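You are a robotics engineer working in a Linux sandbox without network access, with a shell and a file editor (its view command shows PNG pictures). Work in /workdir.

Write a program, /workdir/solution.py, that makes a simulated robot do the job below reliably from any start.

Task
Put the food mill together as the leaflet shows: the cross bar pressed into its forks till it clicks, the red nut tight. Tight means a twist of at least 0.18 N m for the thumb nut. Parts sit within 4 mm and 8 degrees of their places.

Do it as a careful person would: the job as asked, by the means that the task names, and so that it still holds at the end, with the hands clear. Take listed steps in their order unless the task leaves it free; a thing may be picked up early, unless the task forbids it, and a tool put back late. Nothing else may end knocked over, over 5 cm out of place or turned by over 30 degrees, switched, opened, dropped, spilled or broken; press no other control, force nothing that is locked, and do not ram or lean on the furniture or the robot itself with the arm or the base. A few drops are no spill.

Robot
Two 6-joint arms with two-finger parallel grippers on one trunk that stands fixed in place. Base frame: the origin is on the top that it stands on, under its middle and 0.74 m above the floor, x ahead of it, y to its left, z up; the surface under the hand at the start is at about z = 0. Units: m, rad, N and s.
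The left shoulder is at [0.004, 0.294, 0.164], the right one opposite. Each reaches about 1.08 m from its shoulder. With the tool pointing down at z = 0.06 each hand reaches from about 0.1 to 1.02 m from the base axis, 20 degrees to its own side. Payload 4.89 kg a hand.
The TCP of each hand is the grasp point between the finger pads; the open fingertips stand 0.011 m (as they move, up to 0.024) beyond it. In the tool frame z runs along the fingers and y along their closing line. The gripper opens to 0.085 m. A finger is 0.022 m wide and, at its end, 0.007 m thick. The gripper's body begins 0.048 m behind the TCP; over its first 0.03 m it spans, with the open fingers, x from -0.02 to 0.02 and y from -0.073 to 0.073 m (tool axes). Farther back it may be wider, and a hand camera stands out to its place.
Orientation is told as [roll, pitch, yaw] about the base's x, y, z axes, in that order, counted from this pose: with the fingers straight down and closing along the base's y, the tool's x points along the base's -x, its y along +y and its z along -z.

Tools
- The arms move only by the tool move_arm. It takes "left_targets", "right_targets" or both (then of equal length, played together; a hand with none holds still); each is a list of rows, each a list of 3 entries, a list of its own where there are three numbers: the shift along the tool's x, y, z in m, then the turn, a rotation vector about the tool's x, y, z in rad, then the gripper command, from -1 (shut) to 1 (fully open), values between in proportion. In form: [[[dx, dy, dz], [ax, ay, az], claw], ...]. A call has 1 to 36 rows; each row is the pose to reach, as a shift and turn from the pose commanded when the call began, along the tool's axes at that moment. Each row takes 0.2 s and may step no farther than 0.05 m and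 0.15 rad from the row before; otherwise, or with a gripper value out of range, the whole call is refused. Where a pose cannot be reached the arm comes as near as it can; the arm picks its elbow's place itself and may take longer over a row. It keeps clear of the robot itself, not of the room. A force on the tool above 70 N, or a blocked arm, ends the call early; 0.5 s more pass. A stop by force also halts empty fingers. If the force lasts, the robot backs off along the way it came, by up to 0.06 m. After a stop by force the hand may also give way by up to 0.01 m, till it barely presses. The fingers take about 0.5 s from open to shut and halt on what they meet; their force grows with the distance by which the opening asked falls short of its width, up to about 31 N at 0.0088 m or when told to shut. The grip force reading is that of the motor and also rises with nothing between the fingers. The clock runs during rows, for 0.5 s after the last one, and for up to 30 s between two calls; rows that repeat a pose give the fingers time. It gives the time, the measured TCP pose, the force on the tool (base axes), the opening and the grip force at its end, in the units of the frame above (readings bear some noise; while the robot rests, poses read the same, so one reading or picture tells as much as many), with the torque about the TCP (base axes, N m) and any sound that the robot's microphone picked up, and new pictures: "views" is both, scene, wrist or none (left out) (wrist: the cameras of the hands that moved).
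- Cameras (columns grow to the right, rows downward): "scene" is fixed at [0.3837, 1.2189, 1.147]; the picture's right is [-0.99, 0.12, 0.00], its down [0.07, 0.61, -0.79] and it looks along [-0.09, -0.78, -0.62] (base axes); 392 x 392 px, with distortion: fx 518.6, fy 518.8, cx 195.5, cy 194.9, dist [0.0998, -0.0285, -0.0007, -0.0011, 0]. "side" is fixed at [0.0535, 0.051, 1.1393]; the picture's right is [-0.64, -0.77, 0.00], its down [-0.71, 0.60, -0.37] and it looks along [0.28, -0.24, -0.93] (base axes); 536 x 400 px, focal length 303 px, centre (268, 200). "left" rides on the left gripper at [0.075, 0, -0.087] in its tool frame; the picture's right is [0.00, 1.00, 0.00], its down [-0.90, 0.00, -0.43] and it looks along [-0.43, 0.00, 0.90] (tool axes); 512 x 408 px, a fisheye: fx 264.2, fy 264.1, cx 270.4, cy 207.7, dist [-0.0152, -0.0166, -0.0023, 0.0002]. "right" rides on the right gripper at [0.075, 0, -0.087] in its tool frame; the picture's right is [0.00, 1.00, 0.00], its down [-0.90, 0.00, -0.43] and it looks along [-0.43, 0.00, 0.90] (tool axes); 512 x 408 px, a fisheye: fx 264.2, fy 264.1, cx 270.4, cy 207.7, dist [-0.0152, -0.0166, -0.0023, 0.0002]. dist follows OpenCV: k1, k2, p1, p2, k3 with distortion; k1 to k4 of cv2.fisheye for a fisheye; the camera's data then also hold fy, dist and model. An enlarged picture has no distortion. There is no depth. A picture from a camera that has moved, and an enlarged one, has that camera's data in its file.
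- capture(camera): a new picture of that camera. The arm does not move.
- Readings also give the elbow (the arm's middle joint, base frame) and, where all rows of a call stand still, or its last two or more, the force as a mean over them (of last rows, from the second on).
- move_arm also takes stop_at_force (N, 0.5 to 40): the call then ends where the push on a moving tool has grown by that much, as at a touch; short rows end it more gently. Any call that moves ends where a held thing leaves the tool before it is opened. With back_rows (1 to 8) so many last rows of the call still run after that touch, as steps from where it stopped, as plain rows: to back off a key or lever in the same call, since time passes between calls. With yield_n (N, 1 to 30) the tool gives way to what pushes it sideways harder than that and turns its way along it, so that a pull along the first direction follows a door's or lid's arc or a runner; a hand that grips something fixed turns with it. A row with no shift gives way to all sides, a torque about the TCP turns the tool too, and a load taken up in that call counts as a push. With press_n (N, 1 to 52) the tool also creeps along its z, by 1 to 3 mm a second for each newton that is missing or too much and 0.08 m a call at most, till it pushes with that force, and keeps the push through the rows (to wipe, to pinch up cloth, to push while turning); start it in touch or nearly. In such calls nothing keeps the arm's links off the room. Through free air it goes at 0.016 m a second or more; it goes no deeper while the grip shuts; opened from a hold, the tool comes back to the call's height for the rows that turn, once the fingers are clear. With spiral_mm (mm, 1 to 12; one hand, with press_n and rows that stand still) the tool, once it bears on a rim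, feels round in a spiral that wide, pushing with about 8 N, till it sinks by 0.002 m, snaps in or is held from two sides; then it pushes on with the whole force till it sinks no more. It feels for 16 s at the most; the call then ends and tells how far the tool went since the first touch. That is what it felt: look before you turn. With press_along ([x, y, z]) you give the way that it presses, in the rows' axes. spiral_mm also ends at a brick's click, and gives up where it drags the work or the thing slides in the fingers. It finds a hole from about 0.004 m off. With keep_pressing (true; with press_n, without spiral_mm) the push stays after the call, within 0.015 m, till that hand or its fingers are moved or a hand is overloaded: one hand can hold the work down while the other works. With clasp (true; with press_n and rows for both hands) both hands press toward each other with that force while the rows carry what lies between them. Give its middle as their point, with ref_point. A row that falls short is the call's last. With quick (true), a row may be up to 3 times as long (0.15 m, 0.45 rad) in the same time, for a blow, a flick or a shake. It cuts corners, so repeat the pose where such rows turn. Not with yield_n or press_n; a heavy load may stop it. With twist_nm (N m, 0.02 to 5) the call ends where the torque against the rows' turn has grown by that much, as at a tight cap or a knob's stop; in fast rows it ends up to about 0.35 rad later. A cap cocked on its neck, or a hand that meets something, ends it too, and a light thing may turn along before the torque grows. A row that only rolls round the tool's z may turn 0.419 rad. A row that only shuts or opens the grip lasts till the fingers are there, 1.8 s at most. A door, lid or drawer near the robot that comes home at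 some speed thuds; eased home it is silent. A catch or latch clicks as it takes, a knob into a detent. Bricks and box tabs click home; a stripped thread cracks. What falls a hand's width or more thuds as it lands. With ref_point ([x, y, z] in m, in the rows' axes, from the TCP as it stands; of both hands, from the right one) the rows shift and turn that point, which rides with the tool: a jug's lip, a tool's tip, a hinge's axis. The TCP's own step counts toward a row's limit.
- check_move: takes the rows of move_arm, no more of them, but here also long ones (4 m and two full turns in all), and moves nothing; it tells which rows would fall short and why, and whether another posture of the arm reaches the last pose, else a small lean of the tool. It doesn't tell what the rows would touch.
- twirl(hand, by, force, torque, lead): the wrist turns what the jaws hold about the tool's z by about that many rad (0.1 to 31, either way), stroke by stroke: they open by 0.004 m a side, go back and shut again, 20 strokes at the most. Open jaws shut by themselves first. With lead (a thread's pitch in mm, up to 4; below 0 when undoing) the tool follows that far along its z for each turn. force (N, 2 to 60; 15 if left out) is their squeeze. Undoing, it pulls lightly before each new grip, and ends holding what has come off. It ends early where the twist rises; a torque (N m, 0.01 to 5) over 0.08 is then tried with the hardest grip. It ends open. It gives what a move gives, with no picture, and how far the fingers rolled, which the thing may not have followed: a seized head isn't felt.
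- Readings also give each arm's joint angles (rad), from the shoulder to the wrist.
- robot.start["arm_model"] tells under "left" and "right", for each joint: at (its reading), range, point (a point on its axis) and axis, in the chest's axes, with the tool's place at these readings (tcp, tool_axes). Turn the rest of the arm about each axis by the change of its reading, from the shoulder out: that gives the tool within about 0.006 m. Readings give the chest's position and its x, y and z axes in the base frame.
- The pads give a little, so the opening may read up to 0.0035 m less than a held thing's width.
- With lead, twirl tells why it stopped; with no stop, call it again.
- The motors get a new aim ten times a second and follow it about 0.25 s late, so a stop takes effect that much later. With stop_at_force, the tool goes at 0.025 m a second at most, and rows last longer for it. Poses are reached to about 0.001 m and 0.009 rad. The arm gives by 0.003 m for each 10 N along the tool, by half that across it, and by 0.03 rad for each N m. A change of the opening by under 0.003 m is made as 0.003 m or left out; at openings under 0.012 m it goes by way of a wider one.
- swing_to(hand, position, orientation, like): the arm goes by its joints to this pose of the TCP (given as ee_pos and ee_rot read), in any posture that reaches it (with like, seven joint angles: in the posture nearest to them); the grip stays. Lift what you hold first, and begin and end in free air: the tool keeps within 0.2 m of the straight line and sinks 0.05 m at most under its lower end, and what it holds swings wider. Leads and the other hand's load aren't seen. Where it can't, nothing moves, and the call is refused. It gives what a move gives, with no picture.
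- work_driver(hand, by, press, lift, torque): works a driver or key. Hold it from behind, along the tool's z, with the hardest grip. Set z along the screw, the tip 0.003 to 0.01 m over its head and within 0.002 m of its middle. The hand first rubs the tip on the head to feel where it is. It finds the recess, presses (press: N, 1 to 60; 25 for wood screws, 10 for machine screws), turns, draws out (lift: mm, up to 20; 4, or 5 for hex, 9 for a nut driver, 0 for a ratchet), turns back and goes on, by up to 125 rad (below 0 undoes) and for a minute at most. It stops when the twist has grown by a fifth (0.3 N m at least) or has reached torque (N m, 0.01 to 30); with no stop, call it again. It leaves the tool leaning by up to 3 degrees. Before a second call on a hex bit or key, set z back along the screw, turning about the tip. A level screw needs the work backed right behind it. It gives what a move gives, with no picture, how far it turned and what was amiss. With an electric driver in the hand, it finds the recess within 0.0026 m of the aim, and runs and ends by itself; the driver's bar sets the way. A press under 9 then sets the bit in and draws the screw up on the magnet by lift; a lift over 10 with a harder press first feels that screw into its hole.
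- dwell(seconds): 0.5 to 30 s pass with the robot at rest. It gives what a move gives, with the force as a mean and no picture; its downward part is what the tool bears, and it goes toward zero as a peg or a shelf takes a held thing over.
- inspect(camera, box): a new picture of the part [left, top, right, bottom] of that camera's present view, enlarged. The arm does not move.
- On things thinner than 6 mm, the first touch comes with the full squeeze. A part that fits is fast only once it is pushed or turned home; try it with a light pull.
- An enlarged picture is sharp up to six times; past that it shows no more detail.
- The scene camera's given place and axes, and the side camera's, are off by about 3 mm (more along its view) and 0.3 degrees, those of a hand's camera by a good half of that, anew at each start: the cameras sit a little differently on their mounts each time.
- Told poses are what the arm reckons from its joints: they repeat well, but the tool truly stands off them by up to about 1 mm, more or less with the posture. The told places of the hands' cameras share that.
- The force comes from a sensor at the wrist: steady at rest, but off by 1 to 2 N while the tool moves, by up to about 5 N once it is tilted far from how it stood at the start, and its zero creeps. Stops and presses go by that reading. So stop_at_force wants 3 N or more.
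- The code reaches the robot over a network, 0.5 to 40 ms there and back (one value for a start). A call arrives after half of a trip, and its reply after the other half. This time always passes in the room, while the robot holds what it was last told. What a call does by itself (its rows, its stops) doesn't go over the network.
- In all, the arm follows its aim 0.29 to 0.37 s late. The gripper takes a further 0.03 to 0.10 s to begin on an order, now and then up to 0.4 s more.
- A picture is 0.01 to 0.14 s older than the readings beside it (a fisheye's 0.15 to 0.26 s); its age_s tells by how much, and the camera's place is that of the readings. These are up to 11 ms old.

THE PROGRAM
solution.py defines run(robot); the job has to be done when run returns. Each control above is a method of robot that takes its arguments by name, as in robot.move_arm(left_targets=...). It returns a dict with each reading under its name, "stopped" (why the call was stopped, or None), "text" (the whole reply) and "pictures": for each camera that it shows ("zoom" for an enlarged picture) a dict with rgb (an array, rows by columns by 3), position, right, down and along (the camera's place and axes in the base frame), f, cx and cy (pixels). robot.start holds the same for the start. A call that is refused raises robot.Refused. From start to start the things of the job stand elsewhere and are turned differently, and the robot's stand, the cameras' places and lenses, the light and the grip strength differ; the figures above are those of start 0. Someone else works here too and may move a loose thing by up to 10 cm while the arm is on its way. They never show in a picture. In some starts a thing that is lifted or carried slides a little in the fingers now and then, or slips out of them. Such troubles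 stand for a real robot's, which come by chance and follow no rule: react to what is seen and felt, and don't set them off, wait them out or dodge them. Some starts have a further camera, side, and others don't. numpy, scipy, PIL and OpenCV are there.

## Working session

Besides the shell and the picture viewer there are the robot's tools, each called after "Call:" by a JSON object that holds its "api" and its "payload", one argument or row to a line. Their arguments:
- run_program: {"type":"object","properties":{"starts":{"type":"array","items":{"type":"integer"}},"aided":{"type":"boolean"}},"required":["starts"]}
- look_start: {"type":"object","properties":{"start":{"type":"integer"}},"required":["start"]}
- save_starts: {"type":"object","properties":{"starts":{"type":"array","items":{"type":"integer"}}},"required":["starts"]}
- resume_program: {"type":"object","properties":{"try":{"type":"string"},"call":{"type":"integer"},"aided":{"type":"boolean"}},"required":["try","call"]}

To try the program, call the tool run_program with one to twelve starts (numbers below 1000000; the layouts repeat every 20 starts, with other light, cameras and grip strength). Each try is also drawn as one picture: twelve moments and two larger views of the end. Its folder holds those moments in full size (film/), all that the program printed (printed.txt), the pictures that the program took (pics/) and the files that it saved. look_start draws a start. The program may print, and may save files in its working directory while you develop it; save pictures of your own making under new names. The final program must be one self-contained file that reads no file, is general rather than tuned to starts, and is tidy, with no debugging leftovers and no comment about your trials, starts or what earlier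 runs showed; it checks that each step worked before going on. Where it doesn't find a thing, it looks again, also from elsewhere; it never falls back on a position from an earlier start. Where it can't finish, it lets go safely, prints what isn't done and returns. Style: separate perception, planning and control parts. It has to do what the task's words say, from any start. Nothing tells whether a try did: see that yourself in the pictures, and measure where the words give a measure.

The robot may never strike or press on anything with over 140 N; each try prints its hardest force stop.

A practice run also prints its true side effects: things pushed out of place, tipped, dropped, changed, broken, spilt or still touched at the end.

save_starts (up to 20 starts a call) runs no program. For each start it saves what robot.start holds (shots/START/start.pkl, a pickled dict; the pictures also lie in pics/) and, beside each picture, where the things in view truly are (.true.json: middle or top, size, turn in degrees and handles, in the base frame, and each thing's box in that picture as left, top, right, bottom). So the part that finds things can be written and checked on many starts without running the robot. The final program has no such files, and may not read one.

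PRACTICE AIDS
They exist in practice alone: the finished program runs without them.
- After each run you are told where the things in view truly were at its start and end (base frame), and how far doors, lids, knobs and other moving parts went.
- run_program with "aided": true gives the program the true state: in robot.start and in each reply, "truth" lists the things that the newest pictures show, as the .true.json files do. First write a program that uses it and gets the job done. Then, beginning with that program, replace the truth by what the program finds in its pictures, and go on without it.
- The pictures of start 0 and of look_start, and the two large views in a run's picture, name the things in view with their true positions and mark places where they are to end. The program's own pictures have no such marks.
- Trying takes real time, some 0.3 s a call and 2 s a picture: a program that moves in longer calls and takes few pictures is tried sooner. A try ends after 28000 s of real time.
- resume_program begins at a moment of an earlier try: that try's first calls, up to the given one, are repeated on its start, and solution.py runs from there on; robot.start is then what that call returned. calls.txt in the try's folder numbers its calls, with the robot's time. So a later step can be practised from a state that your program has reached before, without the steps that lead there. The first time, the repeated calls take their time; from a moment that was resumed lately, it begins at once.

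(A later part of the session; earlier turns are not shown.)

```bash
cd /workdir; cp -r src /tmp/src_backup_4; wc -l src/*; cat src/a_geometry.py src/b1_robot.py src/b2_parts.py
```

```text
   239 src/a_geometry.py
   101 src/b1_robot.py
   126 src/b2_parts.py
   224 src/c1_view.py
   166 src/c2_find.py
   191 src/c3_scene.py
   169 src/d1_room.py
   292 src/d2_plans.py
   109 src/e_control.py
   445 src/f_job.py
  2062 total
"""Put a food mill together with two arms.

The order is the leaflet's: sieve disc, paddle, cross bar, crank, thumb nut.
The file has six parts: geometry, models, perception, planning, control and the job.
Poses are 4 x 4 matrices in the base frame; units are m, rad and N.
"""
import collections
import functools
import itertools
import re
from dataclasses import dataclass, replace

import cv2
import numpy as np
from scipy.sparse.csgraph import dijkstra
from scipy.spatial import ConvexHull
from scipy.spatial.transform import Rotation

X, Y, Z = np.eye(3)
SIDES = {"left": 1, "right": -1}
rad = np.radians


class Trouble(Exception):
    """A step did not work out."""


class Moved(Trouble):
    """Something is no longer where the plan had it."""


class Stuck(Exception):
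    """The job can't be finished."""


# =============================================================================
# Geometry
# =============================================================================

def pose(position=(0, 0, 0), rotvec=(0, 0, 0)):
    T = np.eye(4)
    T[:3, :3] = cv2.Rodrigues(np.array(rotvec, float))[0]
    T[:3, 3] = position
    return T


def turn(axis, angle):
    return pose(rotvec=axis * angle)


def rise(height):
    return pose(Z * height)


def upright(T, height=0.0):
    """The pose stood level at that height."""
    return pose((T[0, 3], T[1, 3], height), yaw_of(T) * Z)


def distance(A, B):
    return np.linalg.norm(A[:3, 3] - B[:3, 3])


def angle_between(A, B):
    return np.arccos(np.clip(((A[:3, :3] * B[:3, :3]).sum() - 1) / 2, -1, 1))


def inverse(T):
    out = np.eye(4)
    out[:3, :3] = T[:3, :3].T
    out[:3, 3] = -T[:3, :3].T @ T[:3, 3]
    return out


def apply(T, points):
    return np.asarray(points) @ T[:3, :3].T + T[:3, 3]


def rotvec_of(T):
    return Rotation.from_matrix(T[:3, :3]).as_rotvec()


def tool_pose(position, yaw=0.0, tilt=0.0, roll=0.0):
    """Fingers down at zero angles; a tilt swings the camera's side of the hand upward."""
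    T = pose(position)
    T[:3, :3] = Rotation.from_euler("xyz", (roll, tilt, yaw)).as_matrix() * (-1, 1, -1)
    return T


def yaw_of(T):
    return np.arctan2(T[1, 0] - T[0, 1], T[0, 0] + T[1, 1])


def lean_of(T):
    return np.arccos(np.clip(T[2, 2], -1, 1))


def wrap(angle, period=2 * np.pi):
    return (angle + period / 2) % period - period / 2


def unit(vectors):
    return vectors / np.maximum(np.linalg.norm(vectors, axis=-1, keepdims=True), 1e-12)


def between(A, B, step=0.02, angle_step=0.1):
    """Poses on the straight way from A (left out) to B."""
    move, spin = B[:3, 3] - A[:3, 3], rotvec_of(inverse(A) @ B)
    count = int(max(1, np.ceil(np.linalg.norm(move) / step), np.ceil(np.linalg.norm(spin) / angle_step)))
    return [pose(move * s) @ A @ pose(rotvec=spin * s) for s in np.arange(1, count + 1) / count]


def ring(radius, z, count=32, centre=(0, 0), phase=0.0):
    a = phase + np.arange(count) * 2 * np.pi / count
    return np.c_[centre[0] + radius * np.cos(a), centre[1] + radius * np.sin(a), np.full(count, z)]


def corners(xs, ys, zs):
    return np.array(list(itertools.product(xs, ys, zs)), float)


def rounded(points, radius):
    """The points blown up to balls."""
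    return (points[:, None] + radius * unit(corners(*[(-1, 0, 1)] * 3))).reshape(-1, 3)


def thinned(points, step):
    """One of the points for each cube of this size."""
    return points[np.unique((points / step).round(), axis=0, return_index=True)[1]]


def lathe(profile, count=32, centre=(0, 0)):
    """Points of a round body from its (radius, z) profile."""
    return np.vstack([ring(r, z, count, centre) for r, z in profile])


def loop(points):
    """The segments of a closed line."""
    points = np.asarray(points, float)
    return np.stack([points, np.roll(points, -1, 0)], 1)


def sight_gap(eye, points, spot):
    """How near the lines from the eye to the points pass by a spot."""
    rays = points - eye
    share = (rays @ (spot - eye) / np.einsum("ij,ij->i", rays, rays)).clip(0, 1)
    return np.linalg.norm(eye - spot + share[:, None] * rays, axis=1)


def segment_gap(a, b, c, d):
    """The distance between the segments ab and cd; all four broadcast."""
    u, v, w = b - a, d - c, a - c
    uu, uv, vv, uw, vw = ((p * q).sum(-1) for p, q in ((u, u), (u, v), (v, v), (u, w), (v, w)))
    s = ((uv * vw - vv * uw) / (uu * vv - uv ** 2 + 1e-12)).clip(0, 1)
    t = ((uv * s + vw) / (vv + 1e-12)).clip(0, 1)
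    s = ((uv * t - uw) / (uu + 1e-12)).clip(0, 1)
    return np.linalg.norm(w + s[..., None] * u - t[..., None] * v, axis=-1)


class Solid:
    """A convex body, given by its corner points."""

    def __init__(self, points):
        hull = ConvexHull(points)
        self.points = hull.points[hull.vertices]
        box = np.vstack([np.c_[np.eye(3), -self.points.max(0)], np.c_[-np.eye(3), self.points.min(0)]])
        self.planes = np.unique(np.vstack([hull.equations, box]).round(7), axis=0)
        face, k = np.nonzero(hull.neighbors > np.arange(len(hull.neighbors))[:, None])
        normals = hull.equations[np.c_[face, hull.neighbors[face, k]], :3]
        ends = np.c_[hull.simplices[face, (k + 1) % 3], hull.simplices[face, (k + 2) % 3]]
        bend = np.arccos(np.clip((normals[:, 0] * normals[:, 1]).sum(1), -1, 1))
        real = bend > 1e-3
        self.edges, self.normals, self.sharp = hull.points[ends[real]], normals[real], bend[real] > rad(50)

    def outline(self, eye):
        """The edges that show from the eye: the contour and the sharp ones in front."""
        facing = (self.normals * (eye - self.edges[:, :1])).sum(2) > 0
        return self.edges[(facing[:, 0] != facing[:, 1]) | (self.sharp & facing.any(1))]

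    def hides(self, eye, points, skin):
        """Which of the points lie behind or inside the body."""
        start = self.planes[:, :3] @ eye + self.planes[:, 3] + skin
        slope = (points - eye) @ self.planes[:, :3].T
        cross = -start / np.where(np.abs(slope) < 1e-12, 1e-12, slope)
        enter = np.where(slope < 0, cross, 0).max(1).clip(0)
        return enter < np.where(slope >= 0, cross, 1).min(1).clip(None, 1)


class Shape:
    """Solids whose edges show, further drawn edges, and solids that only take up room."""

    def __init__(self, drawn=(), marks=(), plain=()):
        self.drawn = [Solid(p) for p in drawn]
        self.solids = self.drawn + [Solid(p) for p in plain]
        self.marks = list(marks)
        self.points = np.vstack([s.points for s in self.solids])
        self.centre = (self.points.min(0) + self.points.max(0)) / 2
        self.radius = np.linalg.norm(self.points - self.centre, axis=1).max()
        self.planes = np.vstack([s.planes for s in self.solids])
        self.first_planes = np.cumsum([0] + [len(s.planes) for s in self.solids[:-1]])

    def spokes(self, shares):
        """Points at these shares of the way from each solid's corners to its middle."""
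        return np.vstack([s.points + share * (s.points.mean(0) - s.points) for share in shares for s in self.solids])

    def cloud(self):
        """Points about a centimetre apart that stand for the body."""
        return thinned(self.spokes(np.linspace(0, 1, 12)), 0.012)

    def resting(self, down):
        """The pose in which the body lies on the facet of its hull that faces most nearly this way."""
        planes = ConvexHull(self.points).equations
        plane = planes[np.argmax(planes[:, :3] @ down)]
        T = pose(rotvec=Rotation.align_vectors([-Z], [plane[:3]])[0].as_rotvec())
        return pose(-apply(T, self.centre) * (1, 1, 0) - plane[3] * Z) @ T

    def hides(self, eye, points, skin=0.0002):
        hidden = np.zeros(len(points), bool)
        near = np.flatnonzero(sight_gap(eye, points, self.centre) < self.radius - skin)
        if len(near):
            hidden[near] = np.any([s.hides(eye, points[near], skin) for s in self.solids], 0)
        return hidden

    def gap(self, points):
        """A lower bound of each point's distance from the body."""
        return np.maximum.reduceat(points @ self.planes[:, :3].T + self.planes[:, 3], self.first_planes, 1).min(1)

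    def edge_points(self, eye, spacing):
        """Evenly spaced points on the edges seen from the eye, and the edges' directions."""
        edges = np.vstack([s.outline(eye) for s in self.drawn] + self.marks)
        step = edges[:, 1] - edges[:, 0]
        ends = np.cumsum(np.linalg.norm(step, axis=1))
        at = np.arange(spacing / 2, ends[-1], spacing)
        k = np.searchsorted(ends, at)
        along = unit(step[k])
        points = edges[k, 1] - along * (ends[k] - at)[:, None]
        shown = ~self.hides(eye, points)
        return points[shown], along[shown]


# =============================================================================
# Models of the robot and the things
# =============================================================================

SHOULDER = np.array([0.06, 0.42, 0.164])
UPPER_ARM, FOREARM, WRIST_LINK, HAND_LENGTH = 0.425, 0.392, 0.1, 0.242
UPPER_OFFSET, FORE_OFFSET, WRIST_OFFSET = 0.138, 0.007, 0.134
JOINT_RANGE = np.array([[-2.9, 2.9], [-1.6, 1.9], [0.3, 2.75], [-1.1, 4.7], [0.3, 2.84], [-3.0, 3.0]])
MAST = [(0 * Z, 0.07 * Z, 0.047), (0.097 * Z - 0.1 * X, 0.097 * Z + 0.055 * X, 0.035),
        (0.1 * Z, 1.1 * Z - 0.17 * X, 0.02)]
FLANGES = [(SHOULDER * (1, sign, 0), SHOULDER * (1, sign, 0.2), 0.085) for sign in SIDES.values()]
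MIRROR = {"left": np.eye(4), "right": np.diag([1.0, -1, 1, 1])}
FULLY_OPEN, CAMERA_PLACE = 0.085, np.array([0.075, 0, -0.088])


def solve_joints(side, T, slack=0.0):
    """Joint angles (elbow up) that put the TCP at T, or None."""
    T = MIRROR[side] @ T @ MIRROR[side]
    tool_x, tool_z = T[:3, 0], T[:3, 2]
    wrist = T[:3, 3] - HAND_LENGTH * tool_z - SHOULDER
    distance = np.hypot(wrist[0], wrist[1])
    if distance < WRIST_OFFSET + 0.02:
        return None
    pan = wrap(-np.arctan2(wrist[1], wrist[0]) - np.arcsin(WRIST_OFFSET / distance))
    ahead, inward = np.array([np.cos(pan), -np.sin(pan), 0]), np.array([-np.sin(pan), -np.cos(pan), 0])
    pitch = np.arctan2(tool_z @ ahead, tool_z[2]) % (2 * np.pi) - np.pi / 2
    link = np.sin(pitch) * ahead + np.cos(pitch) * Z
    goal = wrist - WRIST_LINK * link
    out, up = goal @ ahead, goal[2]
    cosine = (out ** 2 + up ** 2 - UPPER_ARM ** 2 - FOREARM ** 2) / (2 * UPPER_ARM * FOREARM)
    if abs(cosine) > 1:
        return None
    elbow = np.arccos(cosine)
    lift = np.arctan2(out, up) - np.arctan2(FOREARM * np.sin(elbow), UPPER_ARM + FOREARM * cosine)
    q = np.array([pan, lift, elbow, lift + elbow - pitch + np.pi / 2, np.arccos(np.clip(tool_z @ inward, -1, 1)),
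                  np.arctan2(tool_x @ np.cross(tool_z, link), -tool_x @ link)])
    return q if np.all(q >= JOINT_RANGE[:, 0] - slack) and np.all(q <= JOINT_RANGE[:, 1] + slack) else None


def skeleton(side, q):
    """For rows of joint angles: the TCP poses and the links as (start, end, radius)."""
    pan, lift, elbow, bend, swing, roll = np.atleast_2d(q).T[:, :, None]
    ahead, inward = np.cos(pan) * X - np.sin(pan) * Y, -np.sin(pan) * X - np.cos(pan) * Y

    def pointing(angle):
        return np.sin(angle) * ahead + np.cos(angle) * Z

    base = SHOULDER + 0 * ahead
    knee = base + UPPER_ARM * pointing(lift)
    cuff = knee + FOREARM * pointing(lift + elbow) + FORE_OFFSET * inward
    pitch = lift + elbow - bend + np.pi / 2
    link = pointing(pitch)
    hinge = cuff + (WRIST_OFFSET - FORE_OFFSET) * inward
    wrist = hinge + WRIST_LINK * link
    tool_z = np.sin(swing) * pointing(pitch + np.pi / 2) + np.cos(swing) * inward
    tool_x = -link * np.cos(roll) + np.sin(roll) * np.cross(tool_z, link)
    T = np.tile(np.eye(4), (len(base), 1, 1))
    T[:, :3] = np.stack([tool_x, np.cross(tool_z, tool_x), tool_z, wrist + HAND_LENGTH * tool_z], -1)
    links = [(base - 0.1 * Z, base + 0.02 * Z, 0.06),
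             (base + 0.04 * inward, base + 0.158 * inward, 0.06),
             (base + UPPER_OFFSET * inward, knee + UPPER_OFFSET * inward, 0.05),
             (knee + 0.02 * inward, knee + 0.15 * inward, 0.058),
             (knee + FORE_OFFSET * inward, cuff, 0.04),
             (cuff - 0.02 * inward, hinge, 0.04),
             (hinge - 0.015 * link, wrist + 0.01 * link, 0.04),
             (wrist - 0.02 * tool_z, wrist + 0.14 * tool_z, 0.042)]
    flip = np.diag(MIRROR[side])[:3]
    return MIRROR[side] @ T @ MIRROR[side], [(a * flip, b * flip, r) for a, b, r in links]


def tip_reach(opening):
    """How far the fingertips stand beyond the TCP."""
    return np.sqrt(0.057 ** 2 - (opening / 2 - 0.006) ** 2) - 0.033


@functools.lru_cache(None)
def hand_shape(opening_mm):
    """The gripper in the tool frame, as it blocks the hand camera's view."""
    opening = opening_mm / 1000
    inner, tip, knuckle = opening / 2, tip_reach(opening), -0.06 - 0.3 * opening
    pad = corners((-0.0118, 0.0118), (inner - 0.0002, inner + 0.0078), (tip - 0.04, tip + 0.001))
    back = corners((-0.01, 0.01), (inner + 0.004, inner + 0.014), (tip - 0.04, tip - 0.004))
    links = np.vstack([corners((-0.015, 0.015), (inner + 0.001, inner + 0.02), [tip - 0.036]),
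                       corners((-0.021, 0.021), (inner, inner + 0.034), [tip - 0.045]),
                       corners((-0.021, 0.021), [0.004], [-0.07]),
                       corners((-0.021, 0.021), [0.064 + 0.1 * opening], (knuckle + 0.006, knuckle - 0.01))])
    palm = corners((-0.021, 0.021), (-0.03, 0.03), (-0.1, -0.055))
    return Shape(plain=[palm] + [p * (1, s, 1) for p in (pad, back, links) for s in (1, -1)])


def hand_spheres(opening):
    """The gripper in the tool frame as rows of x, y, z and radius."""
    inner, tip, knuckle = opening / 2, tip_reach(opening), -0.064 - 0.22 * opening
    finger = [(x, inner + 0.004, tip - 0.0045, 0.0045) for x in (-0.007, 0, 0.007)]
    finger += [(x, inner + 0.0065, tip - z, 0.007) for x in (-0.005, 0.005) for z in (0.012, 0.021, 0.03)]
    finger += [(0, inner + 0.008, tip - 0.046, 0.015), (0, inner + 0.021, tip - 0.054, 0.016),
               (0, inner / 2 + 0.037, (tip - 0.054 + knuckle) / 2, 0.02), (0, 0.05 + 0.06 * opening, knuckle, 0.021)]
    body = [(0, 0, -0.075, 0.03), (-0.042, 0, -0.099, 0.028), (0.08, 0, -0.097, 0.023), (0.052, 0, -0.112, 0.012)]
    return np.vstack([body, finger, np.array(finger) * (1, -1, 1, 1)])


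# The parts stand on their own z = 0, with their axis (or hole) on z.
KNOB, STAND_HEIGHT = np.array([0, 0.069, 0.028]), 0.014


def bowl_shape():
    """The forks lie on x, the handle points along y."""
    profile = [(0.05, 0.041), (0.05, 0.0437), (0.066, 0.041), (0.0625, 0.044), (0.0947, 0.115), (0.0985, 0.115)]
    rings = [ring(r, z, 24) for r, z in profile]
    shell = [np.vstack([points[[k, k - 1]] for points in rings[layer]])
             for k in range(24) for layer in (slice(0, 4), slice(2, 6))]
    rims = [loop(ring(r, z, 48)) for r, z in ((0.05, 0.044), (0.0622, 0.0445), (0.0947, 0.115), (0.0985, 0.115))]
    cheek = np.vstack([corners((0.091, 0.104), (0.0134, 0.015), [0.128]),
                       corners((0.091, 0.104), (0.0104, 0.015), (0.116, 0.122))])
    end = np.vstack([corners((0.107, 0.109), (-0.015, 0.015), [0.128]),
                     corners((0.104, 0.109), (-0.015, 0.015), (0.116, 0.122))])
    forks = [p * (sx, sy, 1) for p, flips in ((cheek, (1, -1)), (end, (1,))) for sx in (1, -1) for sy in flips]
    handle = rounded(corners((-0.008, 0.008), (0.126, 0.1965), (0.099, 0.1045)), 0.0033)
    neck = corners((-0.008, 0.008), (0.09, 0.123), (0.1, 0.104))
    leg = np.vstack([ring(0.008, 0, 8, (0.11, 0)), ring(0.008, 0.012, 8, (0.11, 0)), ring(0.004, 0.075, 8, (0.082, 0))])
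    legs = [apply(turn(Z, rad(a)), leg) for a in (30, 150, 270)]
    beds = [corners((s * 0.091, s * 0.109), (-0.015, 0.015), (0.112, 0.116)) for s in (1, -1)]
    return Shape(forks + [handle], rims, shell + legs + beds + [neck])


def disc_shape():
    pin = lathe([(0.005, 0.003), (0.005, 0.023), (0.003, 0.027)])
    return Shape([pin], [loop(ring(0.061, 0.003, 48))], [lathe([(0.061, 0), (0.061, 0.003)], 24)])


def paddle_shape():
    a = rad(np.arange(0, 121, 20))
    rim = np.c_[0.056 * np.cos(a), 0.056 * np.sin(a), np.linspace(0.003, 0.025, 7)]
    root = rim * (0.17, 0.17, 1)
    line = np.vstack([root[0], rim, root[-1]])
    plates = [np.vstack([rim[k:k + 3], root[k:k + 3]]) for k in (0, 2, 4)]
    plates = [np.vstack([p - 0.0008 * Z, p - 0.003 * Z]) for p in plates]
    hub = lathe([(0.0104, 0), (0.0104, 0.029), (0.006, 0.032)])
    shaft = lathe([(0.0061, 0.03), (0.0061, 0.085)])
    square = np.vstack([corners((-0.004, 0.004), (-0.004, 0.004), (0.085, 0.096)),
                        corners((-0.0027, 0.0027), (-0.0027, 0.0027), [0.0994])])
    thread = lathe([(0.003, 0.0994), (0.003, 0.1103), (0.002, 0.112)])
    marks = [loop(line)[:-1] * (s, s, 1) for s in (1, -1)] + [loop(ring(0.002, 0.112))]
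    return Shape([hub, shaft, square, thread], marks, [p * (s, s, 1) for p in plates for s in (1, -1)])


def bar_shape():
    body = corners((-0.1035, 0.1035), (-0.01, 0.01), (0, 0.01))
    return Shape([body], [loop(ring(0.007, z)) for z in (0, 0.01)])


def crank_shape():
    """The arm points along y."""
    hub = corners((-0.011, 0.011), (-0.011, 0.011), (0, 0.0148))
    arm = corners((-0.0064, 0.0064), (0.011, 0.0785), (0, 0.0043))
    knob = lathe([(0.008, 0.015), (0.0117, 0.022), (0.0117, 0.031), (0.01, 0.038), (0.007, 0.04)], centre=KNOB[:2])
    neck = lathe([(0.006, 0.004), (0.006, 0.015)], 12, KNOB[:2])
    return Shape([knob, hub, arm], [loop(ring(0.0061, z, 4, phase=np.pi / 4)) for z in (0, 0.0148)], [neck])


def nut_shape():
    flutes = np.cos(np.arange(72) * np.pi / 3)[:, None]
    rim = ring(1, 0, 72) * (0.0129 + 0.0006 * flutes)
    marks = [loop(line + z * Z) for line in (rim, ring(0.0031, 0)) for z in (0, 0.016)]
    return Shape([], marks, [lathe([(0.0127, 0), (0.0127, 0.016)], 12)])


def stand_shape():
    pin = lathe([(0.005, STAND_HEIGHT), (0.005, 0.032)], 8)
    return Shape([corners((-0.04, 0.04), (-0.04, 0.04), (0, STAND_HEIGHT))], [], [pin])


def leaflet_shape():
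    return Shape([np.vstack([corners((-0.21, 0.21), (-0.0965, 0.0965), [0]), corners((-0.21, 0.21), [0], [0.265])])])


SHAPES = {"bowl": bowl_shape(), "disc": disc_shape(), "paddle": paddle_shape(), "bar": bar_shape(),
          "crank": crank_shape(), "nut": nut_shape(), "stand": stand_shape(), "leaflet": leaflet_shape()}

# How things lie on the table, the most upright first. A part that has fallen may have another side down.
OTHER_SIDES = {"paddle": [(0.86, -0.3, 0.42)], "bar": [Y, Z], "crank": [X, -X], "nut": [(0.97, 0.26, 0), Z]}
RESTS = {name: [np.eye(4)] + [shape.resting(down) for down in OTHER_SIDES.get(name, ())]
         for name, shape in SHAPES.items()}


def nearest_rest(name, T):
    """The place on the table, and the rest there, that come nearest to a thing's pose."""
    rest = max(RESTS[name], key=lambda R: R[2, :3] @ T[2, :3])
    return upright(T @ inverse(rest)), rest


@dataclass(frozen=True)
class Pinch:
    """A place on a part where the fingers can take it."""
    middle: tuple           # in the part's frame
    depth: float            # how far below the middle the pads may reach
    width: float
    yaws: tuple             # of the tool on the part, in degrees
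    cost: float = 0.0
    precise: bool = True    # firm enough to fit the part; else only to move it
    roll: float = 0.0       # about the part's x, for a part that lies on its side


@dataclass(frozen=True)
class Part:
    pinches: list
    symmetry: float         # it fits again after this turn, in degrees
    seat: float             # height of its underside when in place
    entry: float            # height of its underside before it meets anything
    slack: float = 0.003    # this far over its seat it finds the rest of the way by itself


ALL_ROUND = tuple(range(0, 360, 15))
ALONG_BAR = (0, -0.03, 0.03, -0.06, 0.06, -0.088, 0.088)
PARTS = {
    "disc": Part([Pinch((0, 0, 0.014), 0.008, 0.01, ALL_ROUND)], 15, 0.044, 0.145, 0.005),
    "paddle": Part([Pinch((0, 0, 0.064), 0.008, 0.012, ALL_ROUND)], 15, 0.047, 0.15, 0.005),
    "bar": Part([Pinch((x, 0, 0.005), 0.0025, 0.02, (0, 180), 12 * abs(x), abs(x) < 0.04) for x in ALONG_BAR]
                + [Pinch((x, 0, 0.005), 0.0075, 0.01, (0, 180), 12 * abs(x), False, rad(90)) for x in ALONG_BAR],
                180, 0.118, 0.164, 0.006),
    "crank": Part([Pinch((0, 0, 0.0075), 0.0045, 0.022, (90, 270)), Pinch((0, 0, 0.011), 0.004, 0.022, (0, 180), 0.3),
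                   Pinch((0, KNOB[1], 0.024), 0.008, 0.0234, ALL_ROUND, 0.5, False)], 90, 0.131, 0.164),
    "nut": Part([Pinch((0, 0, 0.008), 0.0045, 0.026, ALL_ROUND[1::2])], 15, 0.152, 0.164),
}
HOSTS = {"paddle": "disc", "bar": "paddle", "crank": "paddle", "nut": "paddle"}
```

```bash
cd /workdir; cat src/c1_view.py src/c2_find.py
```

```text
# =============================================================================
# Perception
# =============================================================================

class View:
    """A hand camera's picture, with the camera's pose and the pose of the hand that bore it."""

    def __init__(self, picture, hand, opening, mount, links):
        self.rgb = picture["rgb"]
        self.focal = np.array([picture["f"], picture.get("fy", picture["f"])])
        self.middle = np.array([picture["cx"], picture["cy"]])
        self.fisheye = picture["dist"] if picture.get("model") == "fisheye" else None
        left, _, right = np.linalg.svd(np.c_[picture["right"], picture["down"], picture["along"]])
        self.told = pose(picture["position"])
        self.told[:3, :3] = left @ right
        self.hand, self.fingers, self.mount, self.links = hand, hand_shape(round(opening * 1000)), mount, links

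    def camera(self, mount=None):
        """The camera's pose, corrected by the mount's error (a pose in the tool frame)."""
        return self.hand @ (self.mount if mount is None else mount) @ inverse(self.hand) @ self.told

    @property
    def eye(self):
        return self.camera()[:3, 3]

    def bent(self, angle):
        return angle * np.polyval([*self.fisheye[::-1], 1], angle ** 2)

    def pixels(self, local):
        """Where points of the camera's frame show."""
        if self.fisheye is None:
            scale = 1 / np.maximum(local[..., 2], 1e-3)
        else:
            across = np.hypot(local[..., 0], local[..., 1]) + 1e-9
            scale = self.bent(np.minimum(np.arctan2(across, local[..., 2]), 1.4)) / across
        return local[..., :2] * scale[..., None] * self.focal + self.middle

    def project(self, points):
        return self.pixels(apply(inverse(self.camera()), points))

    def holds(self, pixels, margin=4):
        """Which pixels lie in the lit part of the picture."""
        inside = ((pixels >= margin) & (pixels < np.array(self.rgb.shape[1::-1]) - margin)).all(-1)
        return inside if self.fisheye is None else inside & (np.linalg.norm(pixels - self.middle, axis=-1) < 258)

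    def robot_hides(self, points, margin=0.0):
        return robot_hides(self.eye, points, [(self.fingers, self.hand)], self.links, margin)

    def pixel_size(self, point):
        return np.linalg.norm(point - self.eye) / self.focal[0]

    def tone(self):
        return cv2.GaussianBlur(np.sqrt(self.rgb.astype(np.float32) / 255), (0, 0), 0.9)

    def edges(self):
        """For each pixel the edge's doubled angle as a vector, near unit length on a clear edge."""
        gx, gy = (cv2.Sobel(self.tone, cv2.CV_32F, k, 1 - k, scale=1 / 8) for k in (1, 0))
        doubled = np.dstack([(gx * gx - gy * gy).sum(2), (2 * gx * gy).sum(2)])
        size = np.linalg.norm(doubled, axis=2, keepdims=True)
        return doubled / (size + max(4 * self.grain, 0.02) ** 2)

    def grain(self):
        return float(np.median(np.linalg.norm(np.diff(self.tone, axis=1), axis=2)))


def sample(image, pixels):
    flat = pixels.reshape(-1, pixels.shape[-2], 2).astype(np.float32)
    return cv2.remap(image, flat, None, cv2.INTER_LINEAR).reshape(pixels.shape[:-1] + image.shape[2:])


def hidden(eye, points, things, skin=0.0002):
    """Which points are hidden by any of the things, given as (shape, pose)."""
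    out = np.zeros(len(points), bool)
    for shape, T in things:
        out |= shape.hides(apply(inverse(T), eye), apply(inverse(T), points), skin)
    return out


def robot_hides(eye, points, hand, links, margin):
    out = hidden(eye, points, hand, -margin)
    for a, b, radius in links:
        out[~out] = segment_gap(eye, points[~out], a, b) < radius + 4 * margin
    return out


class Outline:
    """Those edge points of a posed shape that one view can show."""

    def __init__(self, view, shape, T, blockers):
        self.view = view
        self.scale = view.pixel_size(apply(T, shape.centre))
        points, along = shape.edge_points(apply(inverse(T), view.eye), min(3 * self.scale, 0.001))
        world = apply(T, points)
        shown = view.holds(view.project(world)) & ~view.robot_hides(world) & ~hidden(view.eye, world, blockers)
        pick = np.flatnonzero(shown)[::max(1, shown.sum() // 300)]
        self.points, self.along = points[pick], along[pick]

    def trace(self, relative):
        """The points' pixels and the edges' normals, for poses of the shape in the camera's frame."""
        rotation = np.swapaxes(relative[..., :3, :3], -1, -2)
        local = self.points @ rotation + relative[..., None, :3, 3]
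        pixels = self.view.pixels(local)
        return pixels, unit(self.view.pixels(local + 1e-4 * self.along @ rotation) - pixels)[..., ::-1] * (1, -1)

    def agreement(self, relative, edges):
        pixels, normals = self.trace(relative)
        found = sample(edges, pixels)
        nx, ny = normals[..., 0], normals[..., 1]
        return found[..., 0] * (nx * nx - ny * ny) + found[..., 1] * 2 * nx * ny

    def match(self, relative, reach):
        """The picture's edges near the points, within reach pixels: places, normals, weights."""
        pixels, normals = self.trace(relative)
        steps = np.arange(-reach - 1, reach + 1.1, 0.5)
        line = pixels[:, None] + steps[:, None] * normals[:, None]
        profile = sum(sample(self.view.tone, line + k * normals[:, None, ::-1] * (1, -1)) for k in (-1.5, 0, 1.5)) / 3
        slope = np.linalg.norm(profile[:, 2:] - profile[:, :-2], axis=2)
        low, peak, high = slope[:, :-2], slope[:, 1:-1], slope[:, 2:]
        clear = peak ** 2 / (peak ** 2 + max(4 * self.view.grain, 0.02) ** 2) * (peak >= low) * (peak >= high)
        rows, best = np.arange(len(pixels)), (clear * np.exp(-(steps[2:-2] / reach) ** 2)).argmax(1)
        a, b, c = low[rows, best], peak[rows, best], high[rows, best]
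        offset = steps[2:-2][best] + 0.25 * (a - c) / np.minimum(a - 2 * b + c, -1e-9) * (clear[rows, best] > 0)
        return pixels + offset[:, None] * normals, normals, clear[rows, best]


@dataclass
class Fit:
    pose: np.ndarray
    support: float


def twists(rows):
    """Poses from rows of shift and rotation vector."""
    T = np.tile(np.eye(4), (len(rows), 1, 1))
    T[:, :3, :3], T[:, :3, 3] = Rotation.from_rotvec(rows[:, 3:]).as_matrix(), rows[:, :3]
    return T


def outlines_of(shape, T, views, blockers):
    found = [Outline(view, shape, T, blockers) for view in views]
    return [outline for outline in found if len(outline.points) >= 8]


def search(outlines, placed, extent):
    """The parameters (in units of their spread) that lay the outlines best on the pictures' edges."""
    random = np.random.default_rng(0)
    cloud = random.normal(size=(1200, 6))
    cloud[0] = 0
    for width in 0.5 ** np.arange(2, 7):
        poses, score = placed(cloud), -0.004 * (cloud ** 2).sum(1)
        for outline in outlines:
            blur = float(np.clip(width * extent / outline.scale, 1, 12))
            edges = cv2.GaussianBlur(outline.view.edges, (0, 0), blur) * np.hypot(1, blur / 1.5)
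            agreement = outline.agreement(inverse(outline.view.camera()) @ poses, edges)
            score += agreement.clip(-0.2, 1).mean(1) / len(outlines)
        best = cloud[np.argsort(-score)[:25]]
        cloud = np.vstack([best, np.repeat(best, 14, 0) + width * random.normal(size=(350, 6))])
    return best[0]


def settle(outlines, relative, x, reaches):
    """Draw the outlines onto the nearest edges; relative(view, rows) poses the shape in a camera's frame."""
    for reach in reaches:
        matches = [outline.match(relative(outline.view, x[None])[0], reach) for outline in outlines]
        for _ in range(2):
            stiffness, pull = np.eye(len(x)), -x
            for outline, (places, normals, weights) in zip(outlines, matches):
                pixels, _ = outline.trace(relative(outline.view, np.vstack([x, x + 1e-3 * np.eye(len(x))])))
                miss = ((pixels - places) * normals).sum(2)
                slopes = (miss[1:] - miss[0]) / 1e-3
                weights = 0.2 * weights ** 2 / (1 + (2.5 * miss[0] / reach) ** 2) ** 2
                stiffness += (slopes * weights) @ slopes.T
                pull -= (slopes * weights) @ miss[0]
            x = x + np.linalg.solve(stiffness, pull)
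    return x


def fit(shape, guess, views, spread, blockers=(), frame=None):
    """The shape's pose near a guess. The spread (shift, turn) counts in the frame, by default the guess."""
    frame, spread, blockers = guess if frame is None else frame, np.array(spread), list(blockers)

    def placed(rows):
        return frame @ twists(rows * spread) @ inverse(frame) @ guess

    def relative(view, rows):
        return inverse(view.camera()) @ placed(rows)

    x = np.zeros(6)
    outlines = outlines_of(shape, guess, views, blockers)
    if outlines:
        x = search(outlines, placed, spread[:3].max() + 0.5 * shape.radius * spread[3:].max())
    for reaches in ((4, 3), (3, 2, 2)):
        x = settle(outlines_of(shape, placed(x[None])[0], views, blockers), relative, x, reaches)
    return judge(shape, placed(x[None])[0], views, blockers)


def judge(shape, T, views, blockers):
    """How much of the posed shape's outline the pictures bear out."""
    votes = [o.agreement(inverse(o.view.camera()) @ T, o.view.edges) for o in outlines_of(shape, T, views, blockers)]
    votes = np.concatenate(votes + [[]])
    return Fit(T, float((votes > 0.35).sum() / max(len(votes), 40)))


def calibrate(shape, guess, views):
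    """The mount's error of the camera that took these views of one thing, and that thing's pose."""
    spread = np.array([0.005, 0.005, 0.0007, 0.001, 0.001, 0.03, 0.002, 0.002, 0.002, 0.003, 0.003, 0.003])
    lens = pose(CAMERA_PLACE)

    def mounts(rows):
        return lens @ twists(rows[:, 6:] * spread[6:]) @ inverse(lens)

    def placed(rows):
        return guess @ twists(rows[:, :6] * spread[:6])

    def relative(view, rows):
        return np.linalg.inv(view.camera(mounts(rows))) @ placed(rows)

    x = settle(outlines_of(shape, guess, views, []), relative, np.zeros(12), (8, 6, 5, 4, 3, 3, 2, 2, 2))
    return mounts(x[None])[0], placed(x[None])[0]


CELL, GRID_START, GRID_SIZE = 0.003, np.array([-0.15, -1.0]), (400, 660)
BARE, METAL, RED, WOOD, FILLED = range(5)


def ramp(values, low, high):
    return np.clip((values - low) / (high - low), 0, 1)


class ColourView:
    """What each pixel of a wide view shows (bare table, metal, red, wood), and which pixels count."""

    def __init__(self, view):
        self.view, self.eye = view, view.eye
        logs = np.log(cv2.GaussianBlur(view.rgb.astype(np.float32), (0, 0), 0.7) + 6)
        pixels = np.stack(np.meshgrid(*(np.arange(0.5, n, 2) for n in view.rgb.shape[1::-1])), -1)
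        self.size, pixels = pixels.shape[:2], pixels.reshape(-1, 2)
        flat = (pixels - view.middle) / view.focal
        bent, angles = np.linalg.norm(flat, axis=1) + 1e-9, np.linspace(0, 1.4, 100)
        angle = np.interp(bent, view.bent(angles), angles)
        rays = np.c_[flat * (np.sin(angle) / bent)[:, None], np.cos(angle)] @ view.camera()[:3, :3].T
        self.ground = self.eye + rays * (self.eye[2] / np.maximum(-rays[:, 2], 0.05))[:, None]
        self.open = view.holds(pixels) & (rays[:, 2] < -0.3)
        self.open[self.open] = ~view.robot_hides(self.ground[self.open], 0.002)
        hues = np.dstack([logs[..., 0] - logs[..., 1], logs[..., 0] - logs[..., 2]])
        samples = hues[::2, ::2].reshape(-1, 2)[self.open]
        hues -= np.median(samples[samples[:, 1] < np.percentile(samples[:, 1], 10) + 0.15], 0)
        filled, red = ramp(hues[..., 1], 0.17, 0.33), ramp(hues[..., 0], 0.65, 0.95)
        wood = ramp(hues[..., 1], 0.8, 1.1) * (1 - red)
        self.colours = np.dstack([1 - filled, filled * (1 - red), red, wood]).astype(np.float32)

    def cover(self, things, margin):
        self.open[self.open] &= ~hidden(self.eye, self.ground[self.open], things, -margin)

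    def at(self, points):
        """The colours at points in space, and how much this view counts there."""
        pixels = self.view.project(points)
        shown = sample(self.open.reshape(self.size).astype(np.float32), pixels / 2 - 0.25) > 0.99
        offset = points - self.eye
        return sample(self.colours, pixels), shown * offset[..., 2] ** 2 / (offset ** 2).sum(-1) ** 2


def patch(xs, ys, z, step=0.008):
    return corners(*(np.linspace(a, b, int((b - a) / step) + 1 + (b > a)) for a, b in (xs, ys)), [z])


def fan(radii, degrees, z):
    """Points on opposite sectors."""
    return np.array([(s * r * np.cos(a), s * r * np.sin(a), z) for r in radii for a in rad(degrees) for s in (1, -1)])


def border(half_x, half_y, step, centre=(0, 0, 0)):
    sides = [patch((x, x), (-half_y, half_y), 0, step) for x in (-half_x, half_x)]
    return np.vstack(sides + [patch((-half_x, half_x), (y, y), 0, step) for y in (-half_y, half_y)]) + centre


# For each thing: the turns to try, and the colours that groups of its points must show. The first group leads.
PATTERNS = {
    "bowl": (range(0, 360, 3), [(RED, patch((-0.004, 0.004), (0.127, 0.19), 0.11)), (METAL, ring(0.094, 0.11, 24)),
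                                (METAL, ring(0.057, 0.045, 16)), (BARE, ring(0.125, 0.11, 24)),
                                (BARE, border(0.02, 0.05, 0.02, (0, 0.165, 0.11)))]),
    "leaflet": (range(0, 360, 4), [(FILLED, patch((-0.2, 0.2), (-0.088, -0.05), 0, 0.04)),
                                   (FILLED, patch((-0.2, 0.2), (0, 0), 0.2, 0.04)),
                                   (BARE, patch((-0.2, 0.2), (-0.107, -0.107), 0, 0.03)),
                                   (BARE, corners((-0.222, 0.222), (-0.09, -0.07), [0]))]),
    "stand": (range(0, 90, 6), [(WOOD, patch((-0.034, 0.034), (-0.034, 0.034), 0.015, 0.02)),
                                (BARE, border(0.05, 0.05, 0.02))]),
    "crank": (range(0, 360, 5), [(RED, ring(0.005, 0.03, 6, KNOB[:2])), (METAL, ring(0.008, 0.015, 8)),
                                 (METAL, patch((-0.002, 0.002), (0.016, 0.05), 0)),
                                 (BARE, border(0.02, 0.057, 0.015, (0, 0.036, 0)))]),
    "bar": (range(0, 180, 2), [(METAL, patch((-0.097, 0.097), (-0.004, 0.004), 0.015, 0.012)),
                               (BARE, corners(np.linspace(-0.1, 0.1, 9), (-0.018, 0.018), [0])),
                               (BARE, corners((-0.112, 0.112), (-0.004, 0.004), [0.015]))]),
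    "disc": ([0], [(METAL, lathe([(0.02, 0), (0.04, 0)], 16)), (METAL, ring(0.055, 0)), (BARE, ring(0.068, 0))]),
    "paddle": (range(0, 180, 6), [(METAL, fan((0.025, 0.037, 0.048), np.arange(12, 110, 12), 0.015)),
                                  (BARE, fan((0.035, 0.05), (137, 150, 163), 0.015)), (BARE, ring(0.066, 0.015))]),
    "nut": ([0], [(RED, ring(0.007, 0.015, 10)), (BARE, ring(0.021, 0.015, 16))]),
}
# The colours along the core of a part, which show whichever way it lies.
CORES = {"paddle": [(METAL, np.linspace(0.008 * Z, 0.088 * Z, 9))],
         "bar": [(METAL, patch((-0.097, 0.097), (0, 0), 0.005, 0.012))],
         "crank": [(RED, KNOB + ring(0.005, 0, 6)), (METAL, ring(0.005, 0.007, 6)),
                   (METAL, patch((0, 0), (0.016, 0.05), 0.002))],
         "nut": [(RED, ring(0.005, 0.008, 6))]}


def patterns_of(name):
    """(rest, turns, groups) for each way of lying that has a look of its own."""
    degrees, groups = PATTERNS[name]
    yield np.eye(4), degrees, groups
    if name == "paddle":
        yield rise(STAND_HEIGHT), degrees, [(METAL, groups[0][1] + STAND_HEIGHT * Z)]
    for rest in (rest for rest in RESTS[name][1:] if lean_of(rest) < 3):
        around = patch((-0.13, 0.13), (-0.13, 0.13), 0, 0.005)
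        gaps = np.linalg.norm(around[:, None, :2] - apply(rest, SHAPES[name].cloud)[:, :2], axis=2).min(1)
        groups = [(colour, apply(rest, points)) for colour, points in CORES[name]]
        groups = [(colour, np.c_[points[:, :2], points[:, 2].round(2)]) for colour, points in groups]
        yield rest, range(0, 360, 5), groups + [(BARE, around[abs(gaps - 0.012) < 0.002])]


class Overview:
    """Wide views laid over each other on level grids, to find things by their colours."""

    def __init__(self, views):
        self.views, self.layers = views, {}
        self.cells = np.moveaxis(np.indices(GRID_SIZE), 0, -1) * CELL + GRID_START

    def cover(self, things):
        for view in self.views:
            view.cover(things, 0.003)
        self.layers = {}

    def crop(self, edges):
        """Leave out what shows beyond the table's edges."""
        for view in self.views:
            view.open &= (view.ground @ edges[:, :3].T + edges[:, 3] > 0.012).all(1)
        self.layers = {}

    def layer(self, z):
        """The share of each colour in each cell at that height, times whether it was seen; and that."""
        if z not in self.layers:
            seen = [view.at(np.dstack([self.cells, np.full(GRID_SIZE, z)])) for view in self.views]
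            colours, weights = np.array([c for c, _ in seen]), np.array([w for _, w in seen], np.float32)
            weights /= weights.sum(0) + 1e-9
            mean = (colours * weights[..., None]).sum(0)
            bare = (colours[..., BARE] * ramp(weights, 0.05, 0.15)).max(0)
            known = weights.sum(0)
            self.layers[z] = np.dstack([bare, mean[..., 1:], known - bare, known]).astype(np.float32)
        return self.layers[z]

    def table(self):
        """The corners of the table top."""
        bare = cv2.morphologyEx((self.layer(0)[..., BARE] > 0.5).astype(np.uint8), cv2.MORPH_OPEN, np.ones((7, 7)))
        top = max(cv2.findContours(bare, cv2.RETR_EXTERNAL, cv2.CHAIN_APPROX_SIMPLE)[0], key=cv2.contourArea)
        return cv2.boxPoints(cv2.minAreaRect(top))[:, ::-1] * CELL + GRID_START

    def scores(self, groups, places, rotation):
        score = np.ones(len(places))
        for colour, points in groups:
            alive = score > 0.15
            if alive.any():
                at = ((places[alive, None] + (points @ rotation.T)[:, :2] - GRID_START) / CELL)[..., ::-1]
                found = np.hstack([sample(self.layer(z), at[:, points[:, 2] == z]) for z in set(points[:, 2])])
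                found = found[..., [colour, -1]].mean(1)
                score[alive] *= (found[:, 0] + 0.05) / (found[:, 1] + 0.1) * (found[:, 1] + 0.05) ** 0.15
        return score

    def candidates(self, degrees, groups, allowed, count=3):
        """The likeliest places of a pattern, each with its score; allowed(places) says where it may lie."""
        colour, points = groups[0]
        anchor = points[len(points) // 2]
        lead = self.cells[self.layer(anchor[2])[..., colour] > 0.4]
        lead = lead[allowed(lead)]
        lead = lead[::1 + len(lead) // 4000]
        rows = [np.zeros((0, 4))]
        for yaw in rad(degrees) if len(lead) else ():
            rotation = turn(Z, yaw)[:3, :3]
            places = lead - (rotation @ anchor)[:2]
            rows.append(np.c_[places, np.full(len(places), yaw), self.scores(groups, places, rotation)])
        rows, found = np.vstack(rows), []
        while len(found) < count and len(rows) and rows[:, 3].max() > 0.15:
            x, y, yaw, score = rows[rows[:, 3].argmax()]
            found.append((score, pose((x, y, 0), yaw * Z)))
            rows = rows[np.hypot(rows[:, 0] - x, rows[:, 1] - y) > 0.03]
        return found
```

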